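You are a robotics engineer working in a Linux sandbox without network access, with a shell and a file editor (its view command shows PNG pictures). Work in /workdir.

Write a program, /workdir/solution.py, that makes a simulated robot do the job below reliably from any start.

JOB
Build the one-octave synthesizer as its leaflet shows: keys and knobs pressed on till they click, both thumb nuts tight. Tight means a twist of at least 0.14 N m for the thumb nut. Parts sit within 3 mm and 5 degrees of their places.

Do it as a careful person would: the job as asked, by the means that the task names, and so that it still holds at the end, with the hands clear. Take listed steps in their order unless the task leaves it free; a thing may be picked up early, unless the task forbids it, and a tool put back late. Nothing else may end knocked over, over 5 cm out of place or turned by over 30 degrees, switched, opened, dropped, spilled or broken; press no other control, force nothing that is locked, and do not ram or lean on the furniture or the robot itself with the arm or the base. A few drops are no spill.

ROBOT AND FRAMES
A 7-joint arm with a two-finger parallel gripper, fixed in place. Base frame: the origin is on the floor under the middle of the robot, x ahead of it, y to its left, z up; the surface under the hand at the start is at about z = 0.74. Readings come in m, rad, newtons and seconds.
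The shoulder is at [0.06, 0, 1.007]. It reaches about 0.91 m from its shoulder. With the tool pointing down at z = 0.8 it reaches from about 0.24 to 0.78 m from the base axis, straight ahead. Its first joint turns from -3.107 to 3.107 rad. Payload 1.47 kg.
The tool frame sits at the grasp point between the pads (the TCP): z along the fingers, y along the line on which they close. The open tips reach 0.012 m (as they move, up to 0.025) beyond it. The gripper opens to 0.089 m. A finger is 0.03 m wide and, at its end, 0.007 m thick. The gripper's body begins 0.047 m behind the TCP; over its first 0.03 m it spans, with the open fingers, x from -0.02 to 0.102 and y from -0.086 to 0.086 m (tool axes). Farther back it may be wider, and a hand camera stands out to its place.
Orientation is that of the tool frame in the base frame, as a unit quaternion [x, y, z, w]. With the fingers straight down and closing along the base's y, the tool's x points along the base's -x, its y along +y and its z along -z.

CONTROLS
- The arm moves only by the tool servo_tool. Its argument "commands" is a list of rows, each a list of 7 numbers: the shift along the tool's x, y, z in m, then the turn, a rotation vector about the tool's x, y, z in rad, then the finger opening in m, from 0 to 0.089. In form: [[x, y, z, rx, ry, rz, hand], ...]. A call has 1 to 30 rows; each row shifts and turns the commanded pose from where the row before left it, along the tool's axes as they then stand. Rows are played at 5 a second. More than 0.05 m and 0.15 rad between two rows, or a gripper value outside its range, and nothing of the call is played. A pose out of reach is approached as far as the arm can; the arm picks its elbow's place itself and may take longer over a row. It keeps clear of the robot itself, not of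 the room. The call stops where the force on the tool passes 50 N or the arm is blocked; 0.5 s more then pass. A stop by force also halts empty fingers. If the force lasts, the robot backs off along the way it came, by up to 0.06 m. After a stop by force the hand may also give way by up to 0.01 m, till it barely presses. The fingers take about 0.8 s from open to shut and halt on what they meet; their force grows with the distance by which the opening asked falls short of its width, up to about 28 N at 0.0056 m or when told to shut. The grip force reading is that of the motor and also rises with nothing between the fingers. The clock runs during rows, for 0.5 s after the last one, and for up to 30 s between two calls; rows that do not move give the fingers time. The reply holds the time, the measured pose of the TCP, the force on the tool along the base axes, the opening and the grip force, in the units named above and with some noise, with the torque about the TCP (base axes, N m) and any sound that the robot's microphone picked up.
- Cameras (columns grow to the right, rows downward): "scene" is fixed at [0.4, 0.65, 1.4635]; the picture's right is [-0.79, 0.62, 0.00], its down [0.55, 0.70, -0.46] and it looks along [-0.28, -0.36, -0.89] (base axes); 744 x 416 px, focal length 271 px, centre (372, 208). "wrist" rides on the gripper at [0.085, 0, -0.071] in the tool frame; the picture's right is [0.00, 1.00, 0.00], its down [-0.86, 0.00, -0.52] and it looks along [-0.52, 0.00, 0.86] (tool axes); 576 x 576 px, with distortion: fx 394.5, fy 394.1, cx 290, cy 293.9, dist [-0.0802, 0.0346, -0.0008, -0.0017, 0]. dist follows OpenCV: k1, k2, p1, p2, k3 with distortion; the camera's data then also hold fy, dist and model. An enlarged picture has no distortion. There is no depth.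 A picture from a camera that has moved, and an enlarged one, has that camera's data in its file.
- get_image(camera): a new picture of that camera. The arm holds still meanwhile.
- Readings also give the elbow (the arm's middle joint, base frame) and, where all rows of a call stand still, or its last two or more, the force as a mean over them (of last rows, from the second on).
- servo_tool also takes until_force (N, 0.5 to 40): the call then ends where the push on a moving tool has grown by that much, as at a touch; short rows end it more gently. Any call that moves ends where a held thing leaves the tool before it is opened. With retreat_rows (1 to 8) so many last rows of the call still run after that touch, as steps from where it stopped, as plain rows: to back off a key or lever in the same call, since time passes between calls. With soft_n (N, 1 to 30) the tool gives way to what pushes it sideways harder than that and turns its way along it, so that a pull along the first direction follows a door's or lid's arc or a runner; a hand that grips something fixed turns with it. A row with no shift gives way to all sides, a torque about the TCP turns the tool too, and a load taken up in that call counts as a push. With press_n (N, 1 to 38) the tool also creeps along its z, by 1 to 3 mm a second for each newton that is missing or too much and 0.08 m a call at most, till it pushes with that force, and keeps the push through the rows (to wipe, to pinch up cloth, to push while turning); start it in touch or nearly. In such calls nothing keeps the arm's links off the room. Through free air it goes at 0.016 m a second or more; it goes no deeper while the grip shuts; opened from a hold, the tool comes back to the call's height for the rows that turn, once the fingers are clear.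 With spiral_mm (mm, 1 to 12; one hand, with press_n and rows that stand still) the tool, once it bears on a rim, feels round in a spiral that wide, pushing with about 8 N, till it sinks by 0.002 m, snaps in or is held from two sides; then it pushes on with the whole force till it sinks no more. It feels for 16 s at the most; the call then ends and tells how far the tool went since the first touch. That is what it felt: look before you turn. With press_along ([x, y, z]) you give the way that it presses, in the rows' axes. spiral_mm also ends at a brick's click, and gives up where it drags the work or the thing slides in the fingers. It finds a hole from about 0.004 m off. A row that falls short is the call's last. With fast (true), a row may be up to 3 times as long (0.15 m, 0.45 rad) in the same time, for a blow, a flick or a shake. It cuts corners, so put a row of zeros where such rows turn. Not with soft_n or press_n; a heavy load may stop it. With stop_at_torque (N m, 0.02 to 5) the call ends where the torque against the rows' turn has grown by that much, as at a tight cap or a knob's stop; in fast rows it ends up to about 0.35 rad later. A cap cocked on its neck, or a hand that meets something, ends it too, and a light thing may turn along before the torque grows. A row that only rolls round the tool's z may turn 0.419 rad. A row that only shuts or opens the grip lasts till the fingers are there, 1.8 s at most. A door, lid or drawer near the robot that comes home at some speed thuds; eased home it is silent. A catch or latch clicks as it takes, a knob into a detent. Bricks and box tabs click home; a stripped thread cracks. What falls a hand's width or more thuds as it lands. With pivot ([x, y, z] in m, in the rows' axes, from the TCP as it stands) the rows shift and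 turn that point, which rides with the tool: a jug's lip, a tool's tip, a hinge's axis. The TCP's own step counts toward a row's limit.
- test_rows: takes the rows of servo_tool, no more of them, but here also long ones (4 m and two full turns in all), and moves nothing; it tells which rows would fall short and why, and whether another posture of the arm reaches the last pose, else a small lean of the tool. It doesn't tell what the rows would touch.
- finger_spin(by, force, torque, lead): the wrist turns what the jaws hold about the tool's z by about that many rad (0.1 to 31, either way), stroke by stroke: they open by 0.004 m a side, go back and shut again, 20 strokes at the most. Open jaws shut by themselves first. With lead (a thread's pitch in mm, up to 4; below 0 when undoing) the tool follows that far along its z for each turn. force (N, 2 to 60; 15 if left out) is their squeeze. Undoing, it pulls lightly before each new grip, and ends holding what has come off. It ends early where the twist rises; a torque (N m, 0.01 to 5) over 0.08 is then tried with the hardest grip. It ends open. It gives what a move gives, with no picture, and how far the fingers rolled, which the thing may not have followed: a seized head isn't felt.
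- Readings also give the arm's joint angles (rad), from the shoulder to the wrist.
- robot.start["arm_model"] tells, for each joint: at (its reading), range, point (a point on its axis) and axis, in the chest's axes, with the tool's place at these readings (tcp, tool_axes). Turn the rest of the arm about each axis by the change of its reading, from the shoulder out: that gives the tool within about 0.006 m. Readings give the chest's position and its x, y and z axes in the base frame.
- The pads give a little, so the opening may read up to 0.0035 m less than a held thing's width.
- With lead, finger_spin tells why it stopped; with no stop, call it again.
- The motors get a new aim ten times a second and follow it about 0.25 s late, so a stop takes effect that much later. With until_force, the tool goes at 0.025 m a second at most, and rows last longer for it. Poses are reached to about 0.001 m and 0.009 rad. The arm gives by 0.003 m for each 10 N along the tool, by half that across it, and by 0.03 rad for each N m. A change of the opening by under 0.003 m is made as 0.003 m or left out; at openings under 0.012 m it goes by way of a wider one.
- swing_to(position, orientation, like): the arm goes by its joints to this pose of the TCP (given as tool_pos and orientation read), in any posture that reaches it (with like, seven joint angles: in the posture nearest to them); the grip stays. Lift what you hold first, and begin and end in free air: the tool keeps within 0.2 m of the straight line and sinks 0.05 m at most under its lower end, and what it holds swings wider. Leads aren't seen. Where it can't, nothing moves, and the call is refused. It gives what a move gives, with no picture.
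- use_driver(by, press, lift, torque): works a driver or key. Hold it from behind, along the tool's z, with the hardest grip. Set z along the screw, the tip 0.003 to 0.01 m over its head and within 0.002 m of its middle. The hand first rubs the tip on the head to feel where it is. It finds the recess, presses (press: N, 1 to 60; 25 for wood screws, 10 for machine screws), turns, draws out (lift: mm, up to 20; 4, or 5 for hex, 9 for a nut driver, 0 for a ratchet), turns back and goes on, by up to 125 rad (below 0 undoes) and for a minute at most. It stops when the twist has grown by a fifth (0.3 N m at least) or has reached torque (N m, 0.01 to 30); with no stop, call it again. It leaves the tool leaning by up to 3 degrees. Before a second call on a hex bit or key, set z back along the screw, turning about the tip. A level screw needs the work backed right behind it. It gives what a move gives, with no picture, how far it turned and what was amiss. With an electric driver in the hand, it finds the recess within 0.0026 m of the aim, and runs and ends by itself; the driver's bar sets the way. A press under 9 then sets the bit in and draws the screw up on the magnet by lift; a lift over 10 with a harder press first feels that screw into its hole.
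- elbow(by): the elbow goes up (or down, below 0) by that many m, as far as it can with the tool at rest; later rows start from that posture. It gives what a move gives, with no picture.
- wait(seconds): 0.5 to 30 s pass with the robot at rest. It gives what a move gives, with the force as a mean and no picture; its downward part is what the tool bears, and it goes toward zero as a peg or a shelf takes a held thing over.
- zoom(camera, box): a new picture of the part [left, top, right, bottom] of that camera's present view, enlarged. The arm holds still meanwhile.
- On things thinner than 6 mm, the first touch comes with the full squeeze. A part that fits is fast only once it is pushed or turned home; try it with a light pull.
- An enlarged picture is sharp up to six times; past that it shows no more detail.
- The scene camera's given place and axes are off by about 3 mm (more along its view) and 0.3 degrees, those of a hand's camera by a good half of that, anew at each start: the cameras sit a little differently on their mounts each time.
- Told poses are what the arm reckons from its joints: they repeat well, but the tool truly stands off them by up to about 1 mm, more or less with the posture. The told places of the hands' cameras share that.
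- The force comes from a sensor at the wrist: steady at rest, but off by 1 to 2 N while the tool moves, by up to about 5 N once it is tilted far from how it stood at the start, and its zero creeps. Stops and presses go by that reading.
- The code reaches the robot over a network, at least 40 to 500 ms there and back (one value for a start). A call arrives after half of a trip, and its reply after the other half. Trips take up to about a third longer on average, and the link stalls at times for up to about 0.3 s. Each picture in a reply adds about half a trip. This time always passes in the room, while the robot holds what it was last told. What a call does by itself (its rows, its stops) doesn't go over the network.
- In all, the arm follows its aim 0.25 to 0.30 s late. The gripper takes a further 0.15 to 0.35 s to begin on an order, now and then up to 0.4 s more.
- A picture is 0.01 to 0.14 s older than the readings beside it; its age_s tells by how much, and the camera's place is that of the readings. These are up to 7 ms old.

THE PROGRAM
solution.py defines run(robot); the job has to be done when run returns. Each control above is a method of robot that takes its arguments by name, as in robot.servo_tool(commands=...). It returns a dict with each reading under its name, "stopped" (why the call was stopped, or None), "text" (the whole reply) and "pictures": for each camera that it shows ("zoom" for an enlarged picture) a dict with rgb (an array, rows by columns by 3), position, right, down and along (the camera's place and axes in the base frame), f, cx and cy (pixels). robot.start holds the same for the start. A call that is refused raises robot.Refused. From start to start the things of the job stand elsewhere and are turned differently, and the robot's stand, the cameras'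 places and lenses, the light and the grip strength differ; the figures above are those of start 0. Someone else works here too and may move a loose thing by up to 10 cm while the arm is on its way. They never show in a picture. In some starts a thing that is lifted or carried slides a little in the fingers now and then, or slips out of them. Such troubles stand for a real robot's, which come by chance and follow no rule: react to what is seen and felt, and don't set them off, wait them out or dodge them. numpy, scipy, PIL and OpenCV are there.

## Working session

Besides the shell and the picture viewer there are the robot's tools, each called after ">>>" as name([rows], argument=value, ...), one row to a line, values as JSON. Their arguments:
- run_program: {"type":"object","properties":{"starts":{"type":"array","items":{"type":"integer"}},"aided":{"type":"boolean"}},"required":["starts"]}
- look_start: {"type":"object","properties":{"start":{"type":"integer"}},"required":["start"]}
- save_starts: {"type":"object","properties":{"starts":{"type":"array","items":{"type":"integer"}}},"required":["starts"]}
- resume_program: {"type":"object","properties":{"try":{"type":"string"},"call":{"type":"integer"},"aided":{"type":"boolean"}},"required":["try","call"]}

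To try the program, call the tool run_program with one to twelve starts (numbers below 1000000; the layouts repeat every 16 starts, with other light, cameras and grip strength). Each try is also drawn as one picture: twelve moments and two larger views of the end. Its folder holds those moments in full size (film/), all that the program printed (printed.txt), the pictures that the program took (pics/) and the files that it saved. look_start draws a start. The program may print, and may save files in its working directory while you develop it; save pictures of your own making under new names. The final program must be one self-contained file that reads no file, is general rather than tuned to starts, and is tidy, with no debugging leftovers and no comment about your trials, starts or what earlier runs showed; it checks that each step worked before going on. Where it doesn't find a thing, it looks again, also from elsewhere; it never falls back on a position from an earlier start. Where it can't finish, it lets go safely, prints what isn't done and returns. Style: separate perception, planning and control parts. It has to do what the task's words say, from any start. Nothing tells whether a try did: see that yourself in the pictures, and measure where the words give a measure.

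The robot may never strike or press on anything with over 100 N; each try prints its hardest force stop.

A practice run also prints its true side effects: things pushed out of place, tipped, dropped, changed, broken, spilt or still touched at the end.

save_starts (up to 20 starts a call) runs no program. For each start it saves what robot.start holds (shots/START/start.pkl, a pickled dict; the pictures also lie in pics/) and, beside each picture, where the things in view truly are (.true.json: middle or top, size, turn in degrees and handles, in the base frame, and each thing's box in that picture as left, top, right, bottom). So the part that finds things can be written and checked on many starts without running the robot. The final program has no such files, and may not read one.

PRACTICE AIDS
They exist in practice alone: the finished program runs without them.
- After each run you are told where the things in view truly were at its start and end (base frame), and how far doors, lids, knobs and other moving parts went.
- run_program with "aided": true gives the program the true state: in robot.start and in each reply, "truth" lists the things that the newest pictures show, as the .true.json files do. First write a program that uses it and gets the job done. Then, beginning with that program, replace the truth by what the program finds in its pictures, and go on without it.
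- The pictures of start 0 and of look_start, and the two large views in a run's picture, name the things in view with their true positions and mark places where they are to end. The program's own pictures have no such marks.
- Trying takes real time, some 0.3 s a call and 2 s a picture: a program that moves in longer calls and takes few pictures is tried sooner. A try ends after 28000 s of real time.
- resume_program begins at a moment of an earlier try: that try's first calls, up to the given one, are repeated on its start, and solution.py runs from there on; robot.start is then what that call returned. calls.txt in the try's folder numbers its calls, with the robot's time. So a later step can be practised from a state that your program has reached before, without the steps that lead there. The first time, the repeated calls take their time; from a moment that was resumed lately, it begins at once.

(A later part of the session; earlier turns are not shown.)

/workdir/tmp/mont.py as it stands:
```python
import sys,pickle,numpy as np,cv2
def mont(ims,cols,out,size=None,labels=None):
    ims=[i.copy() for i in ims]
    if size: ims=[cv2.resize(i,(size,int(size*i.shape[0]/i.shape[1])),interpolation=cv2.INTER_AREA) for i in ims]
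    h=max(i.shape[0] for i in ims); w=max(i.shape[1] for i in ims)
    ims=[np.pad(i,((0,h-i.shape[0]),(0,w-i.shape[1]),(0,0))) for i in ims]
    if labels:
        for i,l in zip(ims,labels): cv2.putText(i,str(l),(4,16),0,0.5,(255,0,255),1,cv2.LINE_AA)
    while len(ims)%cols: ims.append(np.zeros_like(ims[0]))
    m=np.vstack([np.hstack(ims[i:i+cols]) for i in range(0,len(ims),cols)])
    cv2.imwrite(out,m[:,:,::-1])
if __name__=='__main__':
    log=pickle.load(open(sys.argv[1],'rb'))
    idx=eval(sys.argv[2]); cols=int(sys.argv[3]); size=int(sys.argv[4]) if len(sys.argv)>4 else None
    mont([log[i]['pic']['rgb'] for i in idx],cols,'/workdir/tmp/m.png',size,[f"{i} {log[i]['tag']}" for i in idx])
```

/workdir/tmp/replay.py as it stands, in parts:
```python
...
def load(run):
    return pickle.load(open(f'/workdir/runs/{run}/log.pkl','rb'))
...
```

View /workdir/tmp/m.png

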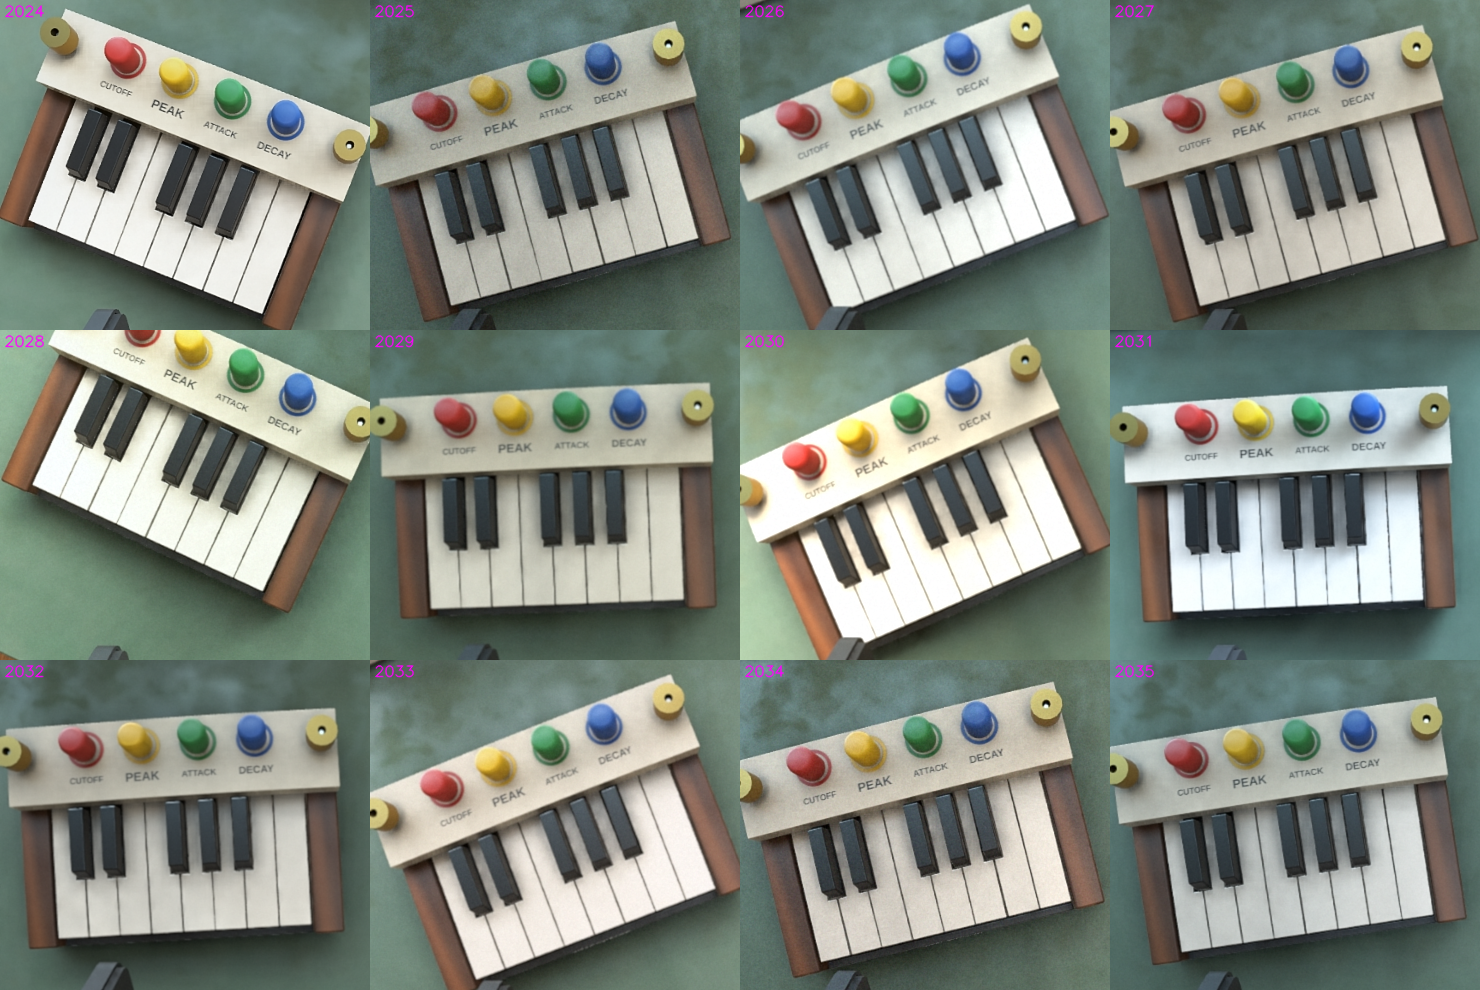

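>>> run_program(starts=[2036,2037,2038,2039,2040,2041,2042,2043,2044,2045,2046,2047])

```text
start 2036: the program ran to its end; ended at 1913 s after 1192 calls; force stops 0; side effects: none; picture: runs/045_start2036/film.png
truly, at the start (base frame, m): knob panel middle [0.471, -0.444, 0.746], turned -92.0 degrees; black piano key middle [0.38, -0.525, 0.746], turned -108.0 degrees; black piano key middle [0.346, -0.383, 0.746], turned -162.0 degrees; black piano key middle [0.348, -0.297, 0.746], turned 102.0 degrees; black piano key middle [0.399, -0.438, 0.746], turned 176.0 degrees; black piano key middle [0.562, -0.531, 0.746], turned -30.0 degrees; white cf piano key middle [0.264, 0.007, 0.749], turned -176.0 degrees; white dga piano key middle [0.384, 0.269, 0.749], turned 66.0 degrees; white eb piano key middle [0.36, 0.009, 0.749], turned -87.0 degrees; white cf piano key middle [0.401, 0.104, 0.749], turned -92.0 degrees; white dga piano key middle [0.564, 0.157, 0.749], turned 10.0 degrees; white dga piano key middle [0.55, 0.033, 0.749], turned -98.0 degrees; white eb piano key middle [0.516, 0.266, 0.749], turned -105.0 degrees; white end piano key middle [0.443, 0.18, 0.749], turned 119.0 degrees; thumb nut middle [0.34, -0.217, 0.747], turned 142.0 degrees; thumb nut middle [0.296, -0.384, 0.747], turned 132.0 degrees
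truly, at the end (base frame, m): knob panel middle [0.511, -0.139, 0.781], turned -90.0 degrees; black piano key middle [0.466, -0.14, 0.77], turned -90.0 degrees; black piano key middle [0.466, -0.069, 0.77], turned -90.0 degrees; black piano key middle [0.466, -0.163, 0.77], turned -90.0 degrees; black piano key middle [0.466, -0.093, 0.77], turned -90.0 degrees; black piano key middle [0.466, -0.187, 0.77], turned -90.0 degrees; white cf piano key middle [0.444, -0.128, 0.765], turned -90.0 degrees; white dga piano key middle [0.444, -0.175, 0.765], turned -89.0 degrees; white eb piano key middle [0.444, -0.105, 0.765], turned -89.0 degrees; white cf piano key middle [0.444, -0.058, 0.765], turned -90.0 degrees; white dga piano key middle [0.444, -0.152, 0.765], turned -90.0 degrees; white dga piano key middle [0.444, -0.081, 0.765], turned -90.0 degrees; white eb piano key middle [0.445, -0.199, 0.765], turned -90.0 degrees; white end piano key middle [0.445, -0.222, 0.765], turned -90.0 degrees; thumb nut middle [0.516, -0.033, 0.794], turned 140.0 degrees; thumb nut middle [0.517, -0.246, 0.794], turned 79.0 degrees
black key 1: the black key isn't where it was seen
right thumb nut: the thumb nut slipped out of the fingers
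green knob: the green knob slipped out of the fingers
green knob: the green knob isn't where it was seen
blue knob: the blue knob slipped out of the fingers
The synthesizer is built.

start 2037: the program ran to its end; ended at 1837 s after 1102 calls; force stops 0; side effects: none; picture: runs/045_start2037/film.png
truly, at the start (base frame, m): knob panel middle [0.639, 0.132, 0.746], turned -48.0 degrees; black piano key middle [0.746, 0.147, 0.746], turned 3.0 degrees; black piano key middle [0.629, 0.013, 0.746], turned -71.0 degrees; black piano key middle [0.698, -0.044, 0.746], turned -34.0 degrees; black piano key middle [0.669, 0.31, 0.746], turned 168.0 degrees; black piano key middle [0.768, 0.262, 0.746], turned -19.0 degrees; white cf piano key middle [0.208, 0.663, 0.749], turned -47.0 degrees; white dga piano key middle [0.183, 0.445, 0.749], turned -41.0 degrees; white eb piano key middle [0.325, 0.279, 0.749], turned 43.0 degrees; white cf piano key middle [0.092, 0.519, 0.749], turned -81.0 degrees; white dga piano key middle [0.358, 0.642, 0.749], turned 28.0 degrees; white dga piano key middle [0.399, 0.503, 0.749], turned -44.0 degrees; white eb piano key middle [0.32, 0.531, 0.749], turned -63.0 degrees; white end piano key middle [0.282, 0.377, 0.749], turned -46.0 degrees; thumb nut middle [0.573, 0.389, 0.747], turned 14.0 degrees; thumb nut middle [0.27, 0.43, 0.747], turned 82.0 degrees
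truly, at the end (base frame, m): knob panel middle [0.497, 0.367, 0.781], turned -45.0 degrees; black piano key middle [0.481, 0.32, 0.77], turned -45.0 degrees; black piano key middle [0.415, 0.386, 0.77], turned -45.0 degrees; black piano key middle [0.497, 0.303, 0.77], turned -45.0 degrees; black piano key middle [0.431, 0.37, 0.77], turned -46.0 degrees; black piano key middle [0.464, 0.336, 0.77], turned -45.0 degrees; white cf piano key middle [0.441, 0.329, 0.765], turned -45.0 degrees; white dga piano key middle [0.407, 0.363, 0.765], turned -45.0 degrees; white eb piano key middle [0.424, 0.346, 0.765], turned -45.0 degrees; white cf piano key middle [0.391, 0.379, 0.765], turned -45.0 degrees; white dga piano key middle [0.457, 0.313, 0.765], turned -45.0 degrees; white dga piano key middle [0.474, 0.296, 0.765], turned -45.0 degrees; white eb piano key middle [0.49, 0.279, 0.765], turned -45.0 degrees; white end piano key middle [0.507, 0.263, 0.765], turned -45.0 degrees; thumb nut middle [0.425, 0.448, 0.794], turned -5.0 degrees; thumb nut middle [0.575, 0.297, 0.794], turned 34.0 degrees
white key 2 (D): the fingers didn't get the DGA key
The synthesizer is built.

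start 2038: the program ran to its end; ended at 80 s after 64 calls; force stops 0; side effects: none; picture: runs/045_start2038/film.png
truly, at the start (base frame, m): knob panel middle [0.432, -0.351, 0.746], turned -99.0 degrees; black piano key middle [0.311, -0.136, 0.746], turned -43.0 degrees; black piano key middle [0.31, -0.317, 0.746], turned 58.0 degrees; black piano key middle [0.436, -0.573, 0.746], turned -50.0 degrees; black piano key middle [0.321, -0.423, 0.746], turned 30.0 degrees; black piano key middle [0.561, -0.412, 0.746], turned 152.0 degrees; white cf piano key middle [0.546, 0.129, 0.749], turned 95.0 degrees; white dga piano key middle [0.466, 0.281, 0.749], turned -98.0 degrees; white eb piano key middle [0.408, 0.145, 0.749], turned -161.0 degrees; white cf piano key middle [0.323, 0.242, 0.749], turned 178.0 degrees; white dga piano key middle [0.697, 0.269, 0.749], turned -166.0 degrees; white dga piano key middle [0.582, -0.016, 0.749], turned 0.0 degrees; white eb piano key middle [0.532, 0.185, 0.749], turned -86.0 degrees; white end piano key middle [0.3, 0.052, 0.749], turned -171.0 degrees; thumb nut middle [0.332, 0.152, 0.747], turned -27.0 degrees; thumb nut middle [0.61, -0.243, 0.747], turned -48.0 degrees
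truly, at the end (base frame, m): knob panel middle [0.432, -0.351, 0.746], turned -99.0 degrees; black piano key middle [0.311, -0.136, 0.746], turned -43.0 degrees; black piano key middle [0.31, -0.317, 0.746], turned 58.0 degrees; black piano key middle [0.436, -0.573, 0.746], turned -50.0 degrees; black piano key middle [0.321, -0.423, 0.746], turned 30.0 degrees; black piano key middle [0.561, -0.412, 0.746], turned 152.0 degrees; white cf piano key middle [0.546, 0.129, 0.749], turned 95.0 degrees; white dga piano key middle [0.466, 0.281, 0.749], turned -98.0 degrees; white eb piano key middle [0.408, 0.145, 0.749], turned -161.0 degrees; white cf piano key middle [0.323, 0.242, 0.749], turned 178.0 degrees; white dga piano key middle [0.697, 0.269, 0.749], turned -166.0 degrees; white dga piano key middle [0.582, -0.016, 0.749], turned 0.0 degrees; white eb piano key middle [0.532, 0.185, 0.749], turned -86.0 degrees; white end piano key middle [0.3, 0.052, 0.749], turned -171.0 degrees; thumb nut middle [0.332, 0.152, 0.747], turned -27.0 degrees; thumb nut middle [0.61, -0.243, 0.747], turned -48.0 degrees
Gave up: the case isn't to be seen
Not done: black key 1, black key 2, black key 3, black key 4, black key 5, white key 1 (C), white key 2 (D), white key 3 (E), white key 4 (F), white key 5 (G), white key 6 (A), white key 7 (B), white key 8 (C), panel, left thumb nut, right thumb nut, red knob, yellow knob, green knob, blue knob

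start 2039: the program ran to its end; ended at 1832 s after 1113 calls; force stops 0; side effects: none; picture: runs/045_start2039/film.png
truly, at the start (base frame, m): knob panel middle [0.708, 0.168, 0.746], turned -52.0 degrees; black piano key middle [0.663, 0.057, 0.746], turned -144.0 degrees; black piano key middle [0.755, -0.036, 0.746], turned 139.0 degrees; black piano key middle [0.585, 0.173, 0.746], turned 58.0 degrees; black piano key middle [0.612, -0.011, 0.746], turned -117.0 degrees; black piano key middle [0.884, 0.124, 0.746], turned 71.0 degrees; white cf piano key middle [0.125, 0.565, 0.749], turned 125.0 degrees; white dga piano key middle [0.145, 0.447, 0.749], turned -144.0 degrees; white eb piano key middle [0.235, 0.692, 0.749], turned 117.0 degrees; white cf piano key middle [0.208, 0.539, 0.749], turned -48.0 degrees; white dga piano key middle [0.374, 0.727, 0.749], turned -32.0 degrees; white dga piano key middle [0.503, 0.556, 0.749], turned -143.0 degrees; white eb piano key middle [0.346, 0.562, 0.749], turned -86.0 degrees; white end piano key middle [0.248, 0.483, 0.749], turned -24.0 degrees; thumb nut middle [0.377, 0.302, 0.747], turned 177.0 degrees; thumb nut middle [0.606, 0.463, 0.747], turned -178.0 degrees
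truly, at the end (base frame, m): knob panel middle [0.531, 0.403, 0.781], turned -45.0 degrees; black piano key middle [0.466, 0.405, 0.77], turned -45.0 degrees; black piano key middle [0.516, 0.355, 0.77], turned -45.0 degrees; black piano key middle [0.45, 0.422, 0.77], turned -45.0 degrees; black piano key middle [0.499, 0.372, 0.77], turned -45.0 degrees; black piano key middle [0.533, 0.339, 0.77], turned -45.0 degrees; white cf piano key middle [0.476, 0.365, 0.765], turned -45.0 degrees; white dga piano key middle [0.443, 0.398, 0.765], turned -45.0 degrees; white eb piano key middle [0.525, 0.315, 0.765], turned -45.0 degrees; white cf piano key middle [0.426, 0.415, 0.765], turned -45.0 degrees; white dga piano key middle [0.509, 0.332, 0.765], turned -45.0 degrees; white dga piano key middle [0.492, 0.348, 0.765], turned -45.0 degrees; white eb piano key middle [0.459, 0.381, 0.765], turned -45.0 degrees; white end piano key middle [0.542, 0.298, 0.765], turned -45.0 degrees; thumb nut middle [0.46, 0.483, 0.794], turned 158.0 degrees; thumb nut middle [0.611, 0.332, 0.794], turned 164.0 degrees
red knob: the red knob slipped out of the fingers
The synthesizer is built.

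start 2040: the program ran to its end; ended at 2164 s after 1123 calls; force stops 0; side effects: none; picture: runs/045_start2040/film.png
truly, at the start (base frame, m): knob panel middle [0.554, 0.006, 0.746], turned -94.0 degrees; black piano key middle [0.433, -0.053, 0.746], turned -54.0 degrees; black piano key middle [0.349, 0.185, 0.746], turned 4.0 degrees; black piano key middle [0.411, -0.146, 0.746], turned 79.0 degrees; black piano key middle [0.311, -0.036, 0.746], turned -146.0 degrees; black piano key middle [0.42, 0.11, 0.746], turned -85.0 degrees; white cf piano key middle [0.571, 0.463, 0.749], turned -59.0 degrees; white dga piano key middle [0.461, 0.646, 0.749], turned 87.0 degrees; white eb piano key middle [0.39, 0.565, 0.749], turned 49.0 degrees; white cf piano key middle [0.507, 0.697, 0.749], turned 86.0 degrees; white dga piano key middle [0.424, 0.428, 0.749], turned -75.0 degrees; white dga piano key middle [0.608, 0.625, 0.749], turned 91.0 degrees; white eb piano key middle [0.625, 0.54, 0.749], turned -99.0 degrees; white end piano key middle [0.331, 0.424, 0.749], turned 8.0 degrees; thumb nut middle [0.426, 0.491, 0.747], turned -81.0 degrees; thumb nut middle [0.505, -0.173, 0.747], turned -55.0 degrees
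truly, at the end (base frame, m): knob panel middle [0.561, 0.259, 0.781], turned -90.0 degrees; black piano key middle [0.516, 0.259, 0.77], turned -90.0 degrees; black piano key middle [0.516, 0.306, 0.77], turned -90.0 degrees; black piano key middle [0.516, 0.236, 0.77], turned -90.0 degrees; black piano key middle [0.515, 0.212, 0.77], turned -90.0 degrees; black piano key middle [0.516, 0.33, 0.77], turned -90.0 degrees; white cf piano key middle [0.495, 0.342, 0.765], turned -90.0 degrees; white dga piano key middle [0.494, 0.224, 0.765], turned -91.0 degrees; white eb piano key middle [0.494, 0.295, 0.765], turned -90.0 degrees; white cf piano key middle [0.494, 0.271, 0.765], turned -91.0 degrees; white dga piano key middle [0.495, 0.318, 0.765], turned -91.0 degrees; white dga piano key middle [0.494, 0.248, 0.765], turned -90.0 degrees; white eb piano key middle [0.494, 0.201, 0.765], turned -91.0 degrees; white end piano key middle [0.493, 0.177, 0.765], turned -91.0 degrees; thumb nut middle [0.567, 0.365, 0.794], turned -174.0 degrees; thumb nut middle [0.566, 0.152, 0.794], turned -56.0 degrees
The synthesizer is built.

start 2041: the program ran to its end; ended at 2107 s after 1027 calls; force stops 0; side effects: none; picture: runs/045_start2041/film.png
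truly, at the start (base frame, m): knob panel middle [0.638, 0.093, 0.746], turned -44.0 degrees; black piano key middle [0.422, 0.079, 0.746], turned -129.0 degrees; black piano key middle [0.532, -0.013, 0.746], turned -88.0 degrees; black piano key middle [0.808, 0.266, 0.746], turned 93.0 degrees; black piano key middle [0.736, 0.197, 0.746], turned -55.0 degrees; black piano key middle [0.613, -0.075, 0.746], turned 59.0 degrees; white cf piano key middle [0.284, 0.474, 0.749], turned -43.0 degrees; white dga piano key middle [0.284, 0.182, 0.749], turned -130.0 degrees; white eb piano key middle [0.199, 0.305, 0.749], turned 75.0 degrees; white cf piano key middle [0.146, 0.443, 0.749], turned -39.0 degrees; white dga piano key middle [0.24, 0.615, 0.749], turned 112.0 degrees; white dga piano key middle [0.338, 0.44, 0.749], turned 127.0 degrees; white eb piano key middle [0.278, 0.542, 0.749], turned -46.0 degrees; white end piano key middle [0.095, 0.518, 0.749], turned -5.0 degrees; thumb nut middle [0.322, 0.241, 0.747], turned -95.0 degrees; thumb nut middle [0.408, 0.032, 0.747], turned -28.0 degrees
truly, at the end (base frame, m): knob panel middle [0.46, 0.333, 0.781], turned -45.0 degrees; black piano key middle [0.379, 0.351, 0.77], turned -45.0 degrees; black piano key middle [0.396, 0.334, 0.77], turned -45.0 degrees; black piano key middle [0.462, 0.268, 0.77], turned -45.0 degrees; black piano key middle [0.445, 0.285, 0.77], turned -45.0 degrees; black piano key middle [0.429, 0.301, 0.77], turned -45.0 degrees; white cf piano key middle [0.355, 0.344, 0.765], turned -45.0 degrees; white dga piano key middle [0.422, 0.277, 0.765], turned -45.0 degrees; white eb piano key middle [0.389, 0.311, 0.765], turned -45.0 degrees; white cf piano key middle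 [0.405, 0.294, 0.765], turned -45.0 degrees; white dga piano key middle [0.438, 0.261, 0.765], turned -45.0 degrees; white dga piano key middle [0.372, 0.327, 0.765], turned -45.0 degrees; white eb piano key middle [0.455, 0.244, 0.765], turned -45.0 degrees; white end piano key middle [0.471, 0.228, 0.765], turned -45.0 degrees; thumb nut middle [0.39, 0.412, 0.794], turned -112.0 degrees; thumb nut middle [0.54, 0.262, 0.794], turned -19.0 degrees
The synthesizer is built.

start 2042: the program ran to its end; ended at 2013 s after 990 calls; force stops 0; side effects: none; picture: runs/045_start2042/film.png
truly, at the start (base frame, m): knob panel middle [0.659, 0.104, 0.746], turned 68.0 degrees; black piano key middle [0.471, 0.432, 0.746], turned 83.0 degrees; black piano key middle [0.691, -0.032, 0.746], turned 138.0 degrees; black piano key middle [0.791, -0.017, 0.746], turned 158.0 degrees; black piano key middle [0.736, -0.113, 0.746], turned 134.0 degrees; black piano key middle [0.555, -0.09, 0.746], turned 63.0 degrees; white cf piano key middle [0.357, 0.419, 0.749], turned -42.0 degrees; white dga piano key middle [0.253, 0.415, 0.749], turned -36.0 degrees; white eb piano key middle [0.242, 0.273, 0.749], turned 63.0 degrees; white cf piano key middle [0.287, 0.661, 0.749], turned -45.0 degrees; white dga piano key middle [0.406, 0.649, 0.749], turned -27.0 degrees; white dga piano key middle [0.227, 0.545, 0.749], turned 3.0 degrees; white eb piano key middle [0.142, 0.458, 0.749], turned -10.0 degrees; white end piano key middle [0.404, 0.524, 0.749], turned -135.0 degrees; thumb nut middle [0.337, 0.19, 0.747], turned -58.0 degrees; thumb nut middle [0.5, 0.006, 0.747], turned -88.0 degrees
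truly, at the end (base frame, m): knob panel middle [0.496, 0.297, 0.781], turned -45.0 degrees; black piano key middle [0.497, 0.232, 0.77], turned -45.0 degrees; black piano key middle [0.431, 0.299, 0.77], turned -45.0 degrees; black piano key middle [0.464, 0.266, 0.77], turned -45.0 degrees; black piano key middle [0.481, 0.249, 0.77], turned -45.0 degrees; black piano key middle [0.414, 0.316, 0.77], turned -45.0 degrees; white cf piano key middle [0.391, 0.309, 0.765], turned -45.0 degrees; white dga piano key middle [0.407, 0.292, 0.765], turned -45.0 degrees; white eb piano key middle [0.424, 0.275, 0.765], turned -45.0 degrees; white cf piano key middle [0.44, 0.259, 0.765], turned -45.0 degrees; white dga piano key middle [0.474, 0.225, 0.765], turned -45.0 degrees; white dga piano key middle [0.457, 0.242, 0.765], turned -45.0 degrees; white eb piano key middle [0.49, 0.209, 0.765], turned -45.0 degrees; white end piano key middle [0.507, 0.192, 0.765], turned -45.0 degrees; thumb nut middle [0.425, 0.377, 0.794], turned -75.0 degrees; thumb nut middle [0.575, 0.226, 0.794], turned -76.0 degrees
The synthesizer is built.

start 2043: the program ran to its end; ended at 1907 s after 1077 calls; force stops 0; side effects: none; picture: runs/045_start2043/film.png
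truly, at the start (base frame, m): knob panel middle [0.634, 0.075, 0.746], turned 131.0 degrees; black piano key middle [0.407, 0.104, 0.746], turned 159.0 degrees; black piano key middle [0.508, 0.111, 0.746], turned -126.0 degrees; black piano key middle [0.605, 0.21, 0.746], turned 75.0 degrees; black piano key middle [0.821, 0.125, 0.746], turned 105.0 degrees; black piano key middle [0.692, 0.13, 0.746], turned -142.0 degrees; white cf piano key middle [0.307, 0.483, 0.749], turned -41.0 degrees; white dga piano key middle [0.19, 0.439, 0.749], turned -47.0 degrees; white eb piano key middle [0.289, 0.221, 0.749], turned -163.0 degrees; white cf piano key middle [0.111, 0.476, 0.749], turned 105.0 degrees; white dga piano key middle [0.219, 0.643, 0.749], turned 90.0 degrees; white dga piano key middle [0.351, 0.452, 0.749], turned -37.0 degrees; white eb piano key middle [0.287, 0.564, 0.749], turned 164.0 degrees; white end piano key middle [0.193, 0.381, 0.749], turned -45.0 degrees; thumb nut middle [0.105, 0.359, 0.747], turned 75.0 degrees; thumb nut middle [0.279, 0.393, 0.747], turned 120.0 degrees
truly, at the end (base frame, m): knob panel middle [0.46, 0.332, 0.781], turned -45.0 degrees; black piano key middle [0.379, 0.35, 0.77], turned -45.0 degrees; black piano key middle [0.395, 0.334, 0.77], turned -45.0 degrees; black piano key middle [0.445, 0.284, 0.77], turned -45.0 degrees; black piano key middle [0.462, 0.267, 0.77], turned -45.0 degrees; black piano key middle [0.429, 0.3, 0.77], turned -45.0 degrees; white cf piano key middle [0.355, 0.343, 0.765], turned -45.0 degrees; white dga piano key middle [0.422, 0.277, 0.765], turned -45.0 degrees; white eb piano key middle [0.388, 0.31, 0.765], turned -45.0 degrees; white cf piano key middle [0.405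, 0.293, 0.765], turned -45.0 degrees; white dga piano key middle [0.438, 0.26, 0.765], turned -45.0 degrees; white dga piano key middle [0.372, 0.326, 0.765], turned -45.0 degrees; white eb piano key middle [0.455, 0.244, 0.765], turned -45.0 degrees; white end piano key middle [0.472, 0.227, 0.765], turned -45.0 degrees; thumb nut middle [0.54, 0.261, 0.794], turned -2.0 degrees; thumb nut middle [0.389, 0.412, 0.794], turned 80.0 degrees
black key 5: the black key slipped out of the fingers
The synthesizer is built.

start 2044: the program ran to its end; ended at 1789 s after 1035 calls; force stops 0; side effects: none; picture: runs/045_start2044/film.png
truly, at the start (base frame, m): knob panel middle [0.489, -0.28, 0.746], turned -99.0 degrees; black piano key middle [0.3, -0.135, 0.754], turned -89.0 degrees; black piano key middle [0.313, -0.054, 0.746], turned 136.0 degrees; black piano key middle [0.364, -0.352, 0.746], turned -96.0 degrees; black piano key middle [0.688, -0.303, 0.746], turned -78.0 degrees; black piano key middle [0.312, -0.455, 0.746], turned -168.0 degrees; white cf piano key middle [0.376, 0.335, 0.749], turned -177.0 degrees; white dga piano key middle [0.306, 0.108, 0.749], turned 20.0 degrees; white eb piano key middle [0.356, 0.227, 0.749], turned -111.0 degrees; white cf piano key middle [0.499, 0.317, 0.749], turned -55.0 degrees; white dga piano key middle [0.47, 0.413, 0.749], turned -118.0 degrees; white dga piano key middle [0.497, 0.192, 0.749], turned -79.0 degrees; white eb piano key middle [0.683, 0.351, 0.749], turned 0.0 degrees; white end piano key middle [0.273, 0.344, 0.749], turned 2.0 degrees; thumb nut middle [0.355, -0.27, 0.747], turned 164.0 degrees; thumb nut middle [0.59, -0.14, 0.747], turned -14.0 degrees
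truly, at the end (base frame, m): knob panel middle [0.511, 0.009, 0.781], turned -90.0 degrees; black piano key middle [0.466, 0.08, 0.77], turned -90.0 degrees; black piano key middle [0.466, -0.014, 0.77], turned -90.0 degrees; black piano key middle [0.466, 0.057, 0.77], turned -90.0 degrees; black piano key middle [0.466, -0.037, 0.77], turned -91.0 degrees; black piano key middle [0.466, 0.01, 0.77], turned -90.0 degrees; white cf piano key middle [0.444, 0.022, 0.765], turned -90.0 degrees; white dga piano key middle [0.445, 0.069, 0.765], turned -90.0 degrees; white eb piano key middle [0.445, 0.045, 0.765], turned -91.0 degrees; white cf piano key middle [0.445, 0.092, 0.765], turned -90.0 degrees; white dga piano key middle [0.444, -0.025, 0.765], turned -90.0 degrees; white dga piano key middle [0.444, -0.002, 0.765], turned -90.0 degrees; white eb piano key middle [0.444, -0.049, 0.765], turned -90.0 degrees; white end piano key middle [0.444, -0.072, 0.765], turned -90.0 degrees; thumb nut middle [0.516, -0.097, 0.794], turned 166.0 degrees; thumb nut middle [0.517, 0.116, 0.794], turned -13.0 degrees
white key 1 (C): the fingers met something beside the CF key
The synthesizer is built.

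start 2045: the program ran to its end; ended at 2294 s after 1119 calls; force stops 0; side effects: none; picture: runs/045_start2045/film.png
truly, at the start (base frame, m): knob panel middle [0.772, 0.148, 0.746], turned -145.0 degrees; black piano key middle [0.552, 0.259, 0.746], turned -35.0 degrees; black piano key middle [0.375, 0.207, 0.746], turned -61.0 degrees; black piano key middle [0.655, 0.328, 0.746], turned 55.0 degrees; black piano key middle [0.257, 0.32, 0.746], turned -60.0 degrees; black piano key middle [0.63, 0.225, 0.746], turned 173.0 degrees; white cf piano key middle [0.045, 0.496, 0.749], turned 47.0 degrees; white dga piano key middle [0.127, 0.537, 0.749], turned -45.0 degrees; white eb piano key middle [0.103, 0.659, 0.749], turned 143.0 degrees; white cf piano key middle [0.107, 0.575, 0.749], turned -44.0 degrees; white dga piano key middle [0.2, 0.676, 0.749], turned -38.0 degrees; white dga piano key middle [0.343, 0.585, 0.749], turned 132.0 degrees; white eb piano key middle [0.268, 0.676, 0.749], turned -46.0 degrees; white end piano key middle [0.212, 0.546, 0.749], turned -39.0 degrees; thumb nut middle [0.182, 0.409, 0.747], turned 23.0 degrees; thumb nut middle [0.539, 0.326, 0.747], turned 111.0 degrees
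truly, at the end (base frame, m): knob panel middle [0.426, 0.439, 0.781], turned -45.0 degrees; black piano key middle [0.394, 0.407, 0.77], turned -45.0 degrees; black piano key middle [0.361, 0.441, 0.77], turned -45.0 degrees; black piano key middle [0.427, 0.374, 0.77], turned -45.0 degrees; black piano key middle [0.344, 0.457, 0.77], turned -45.0 degrees; black piano key middle [0.41, 0.391, 0.77], turned -45.0 degrees; white cf piano key middle [0.37, 0.4, 0.765], turned -45.0 degrees; white dga piano key middle [0.387, 0.384, 0.765], turned -45.0 degrees; white eb piano key middle [0.42, 0.35, 0.765], turned -45.0 degrees; white cf piano key middle [0.32, 0.45, 0.765], turned -45.0 degrees; white dga piano key middle [0.403, 0.367, 0.765], turned -45.0 degrees; white dga piano key middle [0.337, 0.434, 0.765], turned -45.0 degrees; white eb piano key middle [0.353, 0.417, 0.765], turned -45.0 degrees; white end piano key middle [0.436, 0.334, 0.765], turned -45.0 degrees; thumb nut middle [0.505, 0.368, 0.794], turned 174.0 degrees; thumb nut middle [0.355, 0.519, 0.794], turned 151.0 degrees
white key 3 (E): the EB key isn't where it was seen
white key 8 (C): the END key slipped out of the fingers
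right thumb nut: the thumb nut slipped out of the fingers
The synthesizer is built.

start 2046: the program ran to its end; ended at 2039 s after 1160 calls; force stops 0; side effects: none; picture: runs/045_start2046/film.png
truly, at the start (base frame, m): knob panel middle [0.46, -0.365, 0.746], turned -90.0 degrees; black piano key middle [0.302, -0.245, 0.746], turned 152.0 degrees; black piano key middle [0.376, -0.377, 0.746], turned -127.0 degrees; black piano key middle [0.301, -0.434, 0.746], turned 6.0 degrees; black piano key middle [0.59, -0.396, 0.746], turned -104.0 degrees; black piano key middle [0.452, -0.525, 0.746], turned -52.0 degrees; white cf piano key middle [0.523, 0.104, 0.749], turned 13.0 degrees; white dga piano key middle [0.429, 0.126, 0.749], turned -29.0 degrees; white eb piano key middle [0.32, -0.081, 0.749], turned 24.0 degrees; white cf piano key middle [0.335, 0.247, 0.749], turned -90.0 degrees; white dga piano key middle [0.435, 0.314, 0.749], turned -111.0 degrees; white dga piano key middle [0.6, 0.031, 0.749], turned 3.0 degrees; white eb piano key middle [0.502, 0.222, 0.749], turned -103.0 degrees; white end piano key middle [0.314, 0.159, 0.749], turned 151.0 degrees; thumb nut middle [0.532, -0.281, 0.747], turned -65.0 degrees; thumb nut middle [0.604, -0.093, 0.747], turned -131.0 degrees
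truly, at the end (base frame, m): knob panel middle [0.51, -0.091, 0.781], turned -90.0 degrees; black piano key middle [0.466, -0.114, 0.77], turned -91.0 degrees; black piano key middle [0.466, -0.02, 0.77], turned -90.0 degrees; black piano key middle [0.466, -0.09, 0.77], turned -91.0 degrees; black piano key middle [0.466, -0.043, 0.77], turned -90.0 degrees; black piano key middle [0.465, -0.137, 0.77], turned -90.0 degrees; white cf piano key middle [0.444, -0.008, 0.765], turned -90.0 degrees; white dga piano key middle [0.444, -0.125, 0.765], turned -90.0 degrees; white eb piano key middle [0.444, -0.055, 0.765], turned -90.0 degrees; white cf piano key middle [0.444, -0.078, 0.765], turned -90.0 degrees; white dga piano key middle [0.444, -0.102, 0.765], turned -91.0 degrees; white dga piano key middle [0.444, -0.031, 0.765], turned -90.0 degrees; white eb piano key middle [0.444, -0.149, 0.765], turned -90.0 degrees; white end piano key middle [0.443, -0.172, 0.765], turned -90.0 degrees; thumb nut middle [0.516, -0.197, 0.794], turned -68.0 degrees; thumb nut middle [0.517, 0.016, 0.794], turned -165.0 degrees
black key 4: the black key slipped out of the fingers
black key 5: there is no free way
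white key 1 (C): the CF key isn't where it was seen
white key 5 (G): the DGA key slipped out of the fingers
white key 7 (B): the EB key slipped out of the fingers
The synthesizer is built.

start 2047: the program ran to its end; ended at 2353 s after 1091 calls; force stops 0; side effects: none; picture: runs/045_start2047/film.png
truly, at the start (base frame, m): knob panel middle [0.583, 0.208, 0.746], turned -45.0 degrees; black piano key middle [0.586, 0.306, 0.746], turned 38.0 degrees; black piano key middle [0.532, 0.128, 0.746], turned 37.0 degrees; black piano key middle [0.472, 0.089, 0.746], turned 26.0 degrees; black piano key middle [0.785, 0.122, 0.746], turned -105.0 degrees; black piano key middle [0.597, 0.026, 0.746], turned 29.0 degrees; white cf piano key middle [0.041, 0.612, 0.749], turned 130.0 degrees; white dga piano key middle [0.148, 0.739, 0.749], turned 142.0 degrees; white eb piano key middle [0.195, 0.383, 0.749], turned 15.0 degrees; white cf piano key middle [0.079, 0.577, 0.749], turned -38.0 degrees; white dga piano key middle [0.291, 0.529, 0.749], turned 121.0 degrees; white dga piano key middle [0.371, 0.601, 0.749], turned -146.0 degrees; white eb piano key middle [0.249, 0.67, 0.749], turned -75.0 degrees; white end piano key middle [0.141, 0.506, 0.749], turned 6.0 degrees; thumb nut middle [0.428, 0.16, 0.747], turned -87.0 degrees; thumb nut middle [0.445, 0.224, 0.747], turned 94.0 degrees
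truly, at the end (base frame, m): knob panel middle [0.426, 0.439, 0.781], turned -45.0 degrees; black piano key middle [0.427, 0.374, 0.77], turned -46.0 degrees; black piano key middle [0.344, 0.458, 0.77], turned -46.0 degrees; black piano key middle [0.361, 0.441, 0.77], turned -45.0 degrees; black piano key middle [0.41, 0.391, 0.77], turned -45.0 degrees; black piano key middle [0.394, 0.408, 0.77], turned -44.0 degrees; white cf piano key middle [0.37, 0.401, 0.765], turned -45.0 degrees; white dga piano key middle [0.403, 0.367, 0.765], turned -45.0 degrees; white eb piano key middle [0.353, 0.417, 0.765], turned -45.0 degrees; white cf piano key middle [0.32, 0.45, 0.765], turned -45.0 degrees; white dga piano key middle [0.387, 0.384, 0.765], turned -45.0 degrees; white dga piano key middle [0.337, 0.434, 0.765], turned -45.0 degrees; white eb piano key middle [0.42, 0.351, 0.765], turned -45.0 degrees; white end piano key middle [0.436, 0.334, 0.765], turned -45.0 degrees; thumb nut middle [0.505, 0.368, 0.794], turned -104.0 degrees; thumb nut middle [0.355, 0.519, 0.794], turned 80.0 degrees
blue knob: the blue knob isn't where it was seen
blue knob: the blue knob isn't where it was seen
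The synthesizer is built.
```

```bash
cd /workdir && ls runs/044_start2024 | head; grep -n -i spin runs/044_start2024/calls.txt | cut -c1-260; python3 - <<'EOF'
import pickle,glob,collections,re
c=collections.Counter()
for f in sorted(glob.glob('/workdir/runs/04[1-3]_*/log.pkl')):
    L=pickle.load(open(f,'rb'))
    for n,k,r in L:
        if n=='finger_spin' and not isinstance(r,str): c[(r.get('stopped') or 'none')[:140]]+=1
for k,v in c.most_common(): print(v,k)
EOF
```

```text
calls.txt
film
film.png
pics
printed.txt
solution.py
843:843 1288.0 s finger_spin
844:844 1347.5 s finger_spin
845:845 1383.3 s finger_spin
885:885 1495.2 s finger_spin
886:886 1555.1 s finger_spin
887:887 1587.8 s finger_spin
47 none
24 the twist at the wrist rose to the torque asked for
```

```bash
cd /workdir && ls runs/045_start2038/pics | head -50 && python3 - <<'EOF'
import sys,glob,os,cv2; sys.path.insert(0,'/workdir/tmp')
from mont import mont
fs=sorted(glob.glob('/workdir/runs/045_start2038/pics/*_wrist.png'),key=lambda f:int(os.path.basename(f).split('_')[0]))
ims=[cv2.resize(cv2.imread(f)[:,:,::-1],(300,300),interpolation=cv2.INTER_AREA) for f in fs[1:11]]
mont(ims,5,'/workdir/tmp/m.png',None,[os.path.basename(f)[:3] for f in fs[1:11]])
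EOF
```

```text
000_scene.json
000_scene.png
000_wrist.json
000_wrist.png
006_wrist.json
006_wrist.png
009_wrist.json
009_wrist.png
013_wrist.json
013_wrist.png
016_wrist.json
016_wrist.png
020_wrist.json
020_wrist.png
023_wrist.json
023_wrist.png
027_wrist.json
027_wrist.png
030_wrist.json
030_wrist.png
034_wrist.json
034_wrist.png
037_wrist.json
037_wrist.png
041_wrist.json
041_wrist.png
053_wrist.json
053_wrist.png
057_wrist.json
057_wrist.png
060_wrist.json
060_wrist.png
064_wrist.json
064_wrist.png
067_wrist.json
067_wrist.png
071_wrist.json
071_wrist.png
074_wrist.json
074_wrist.png
```

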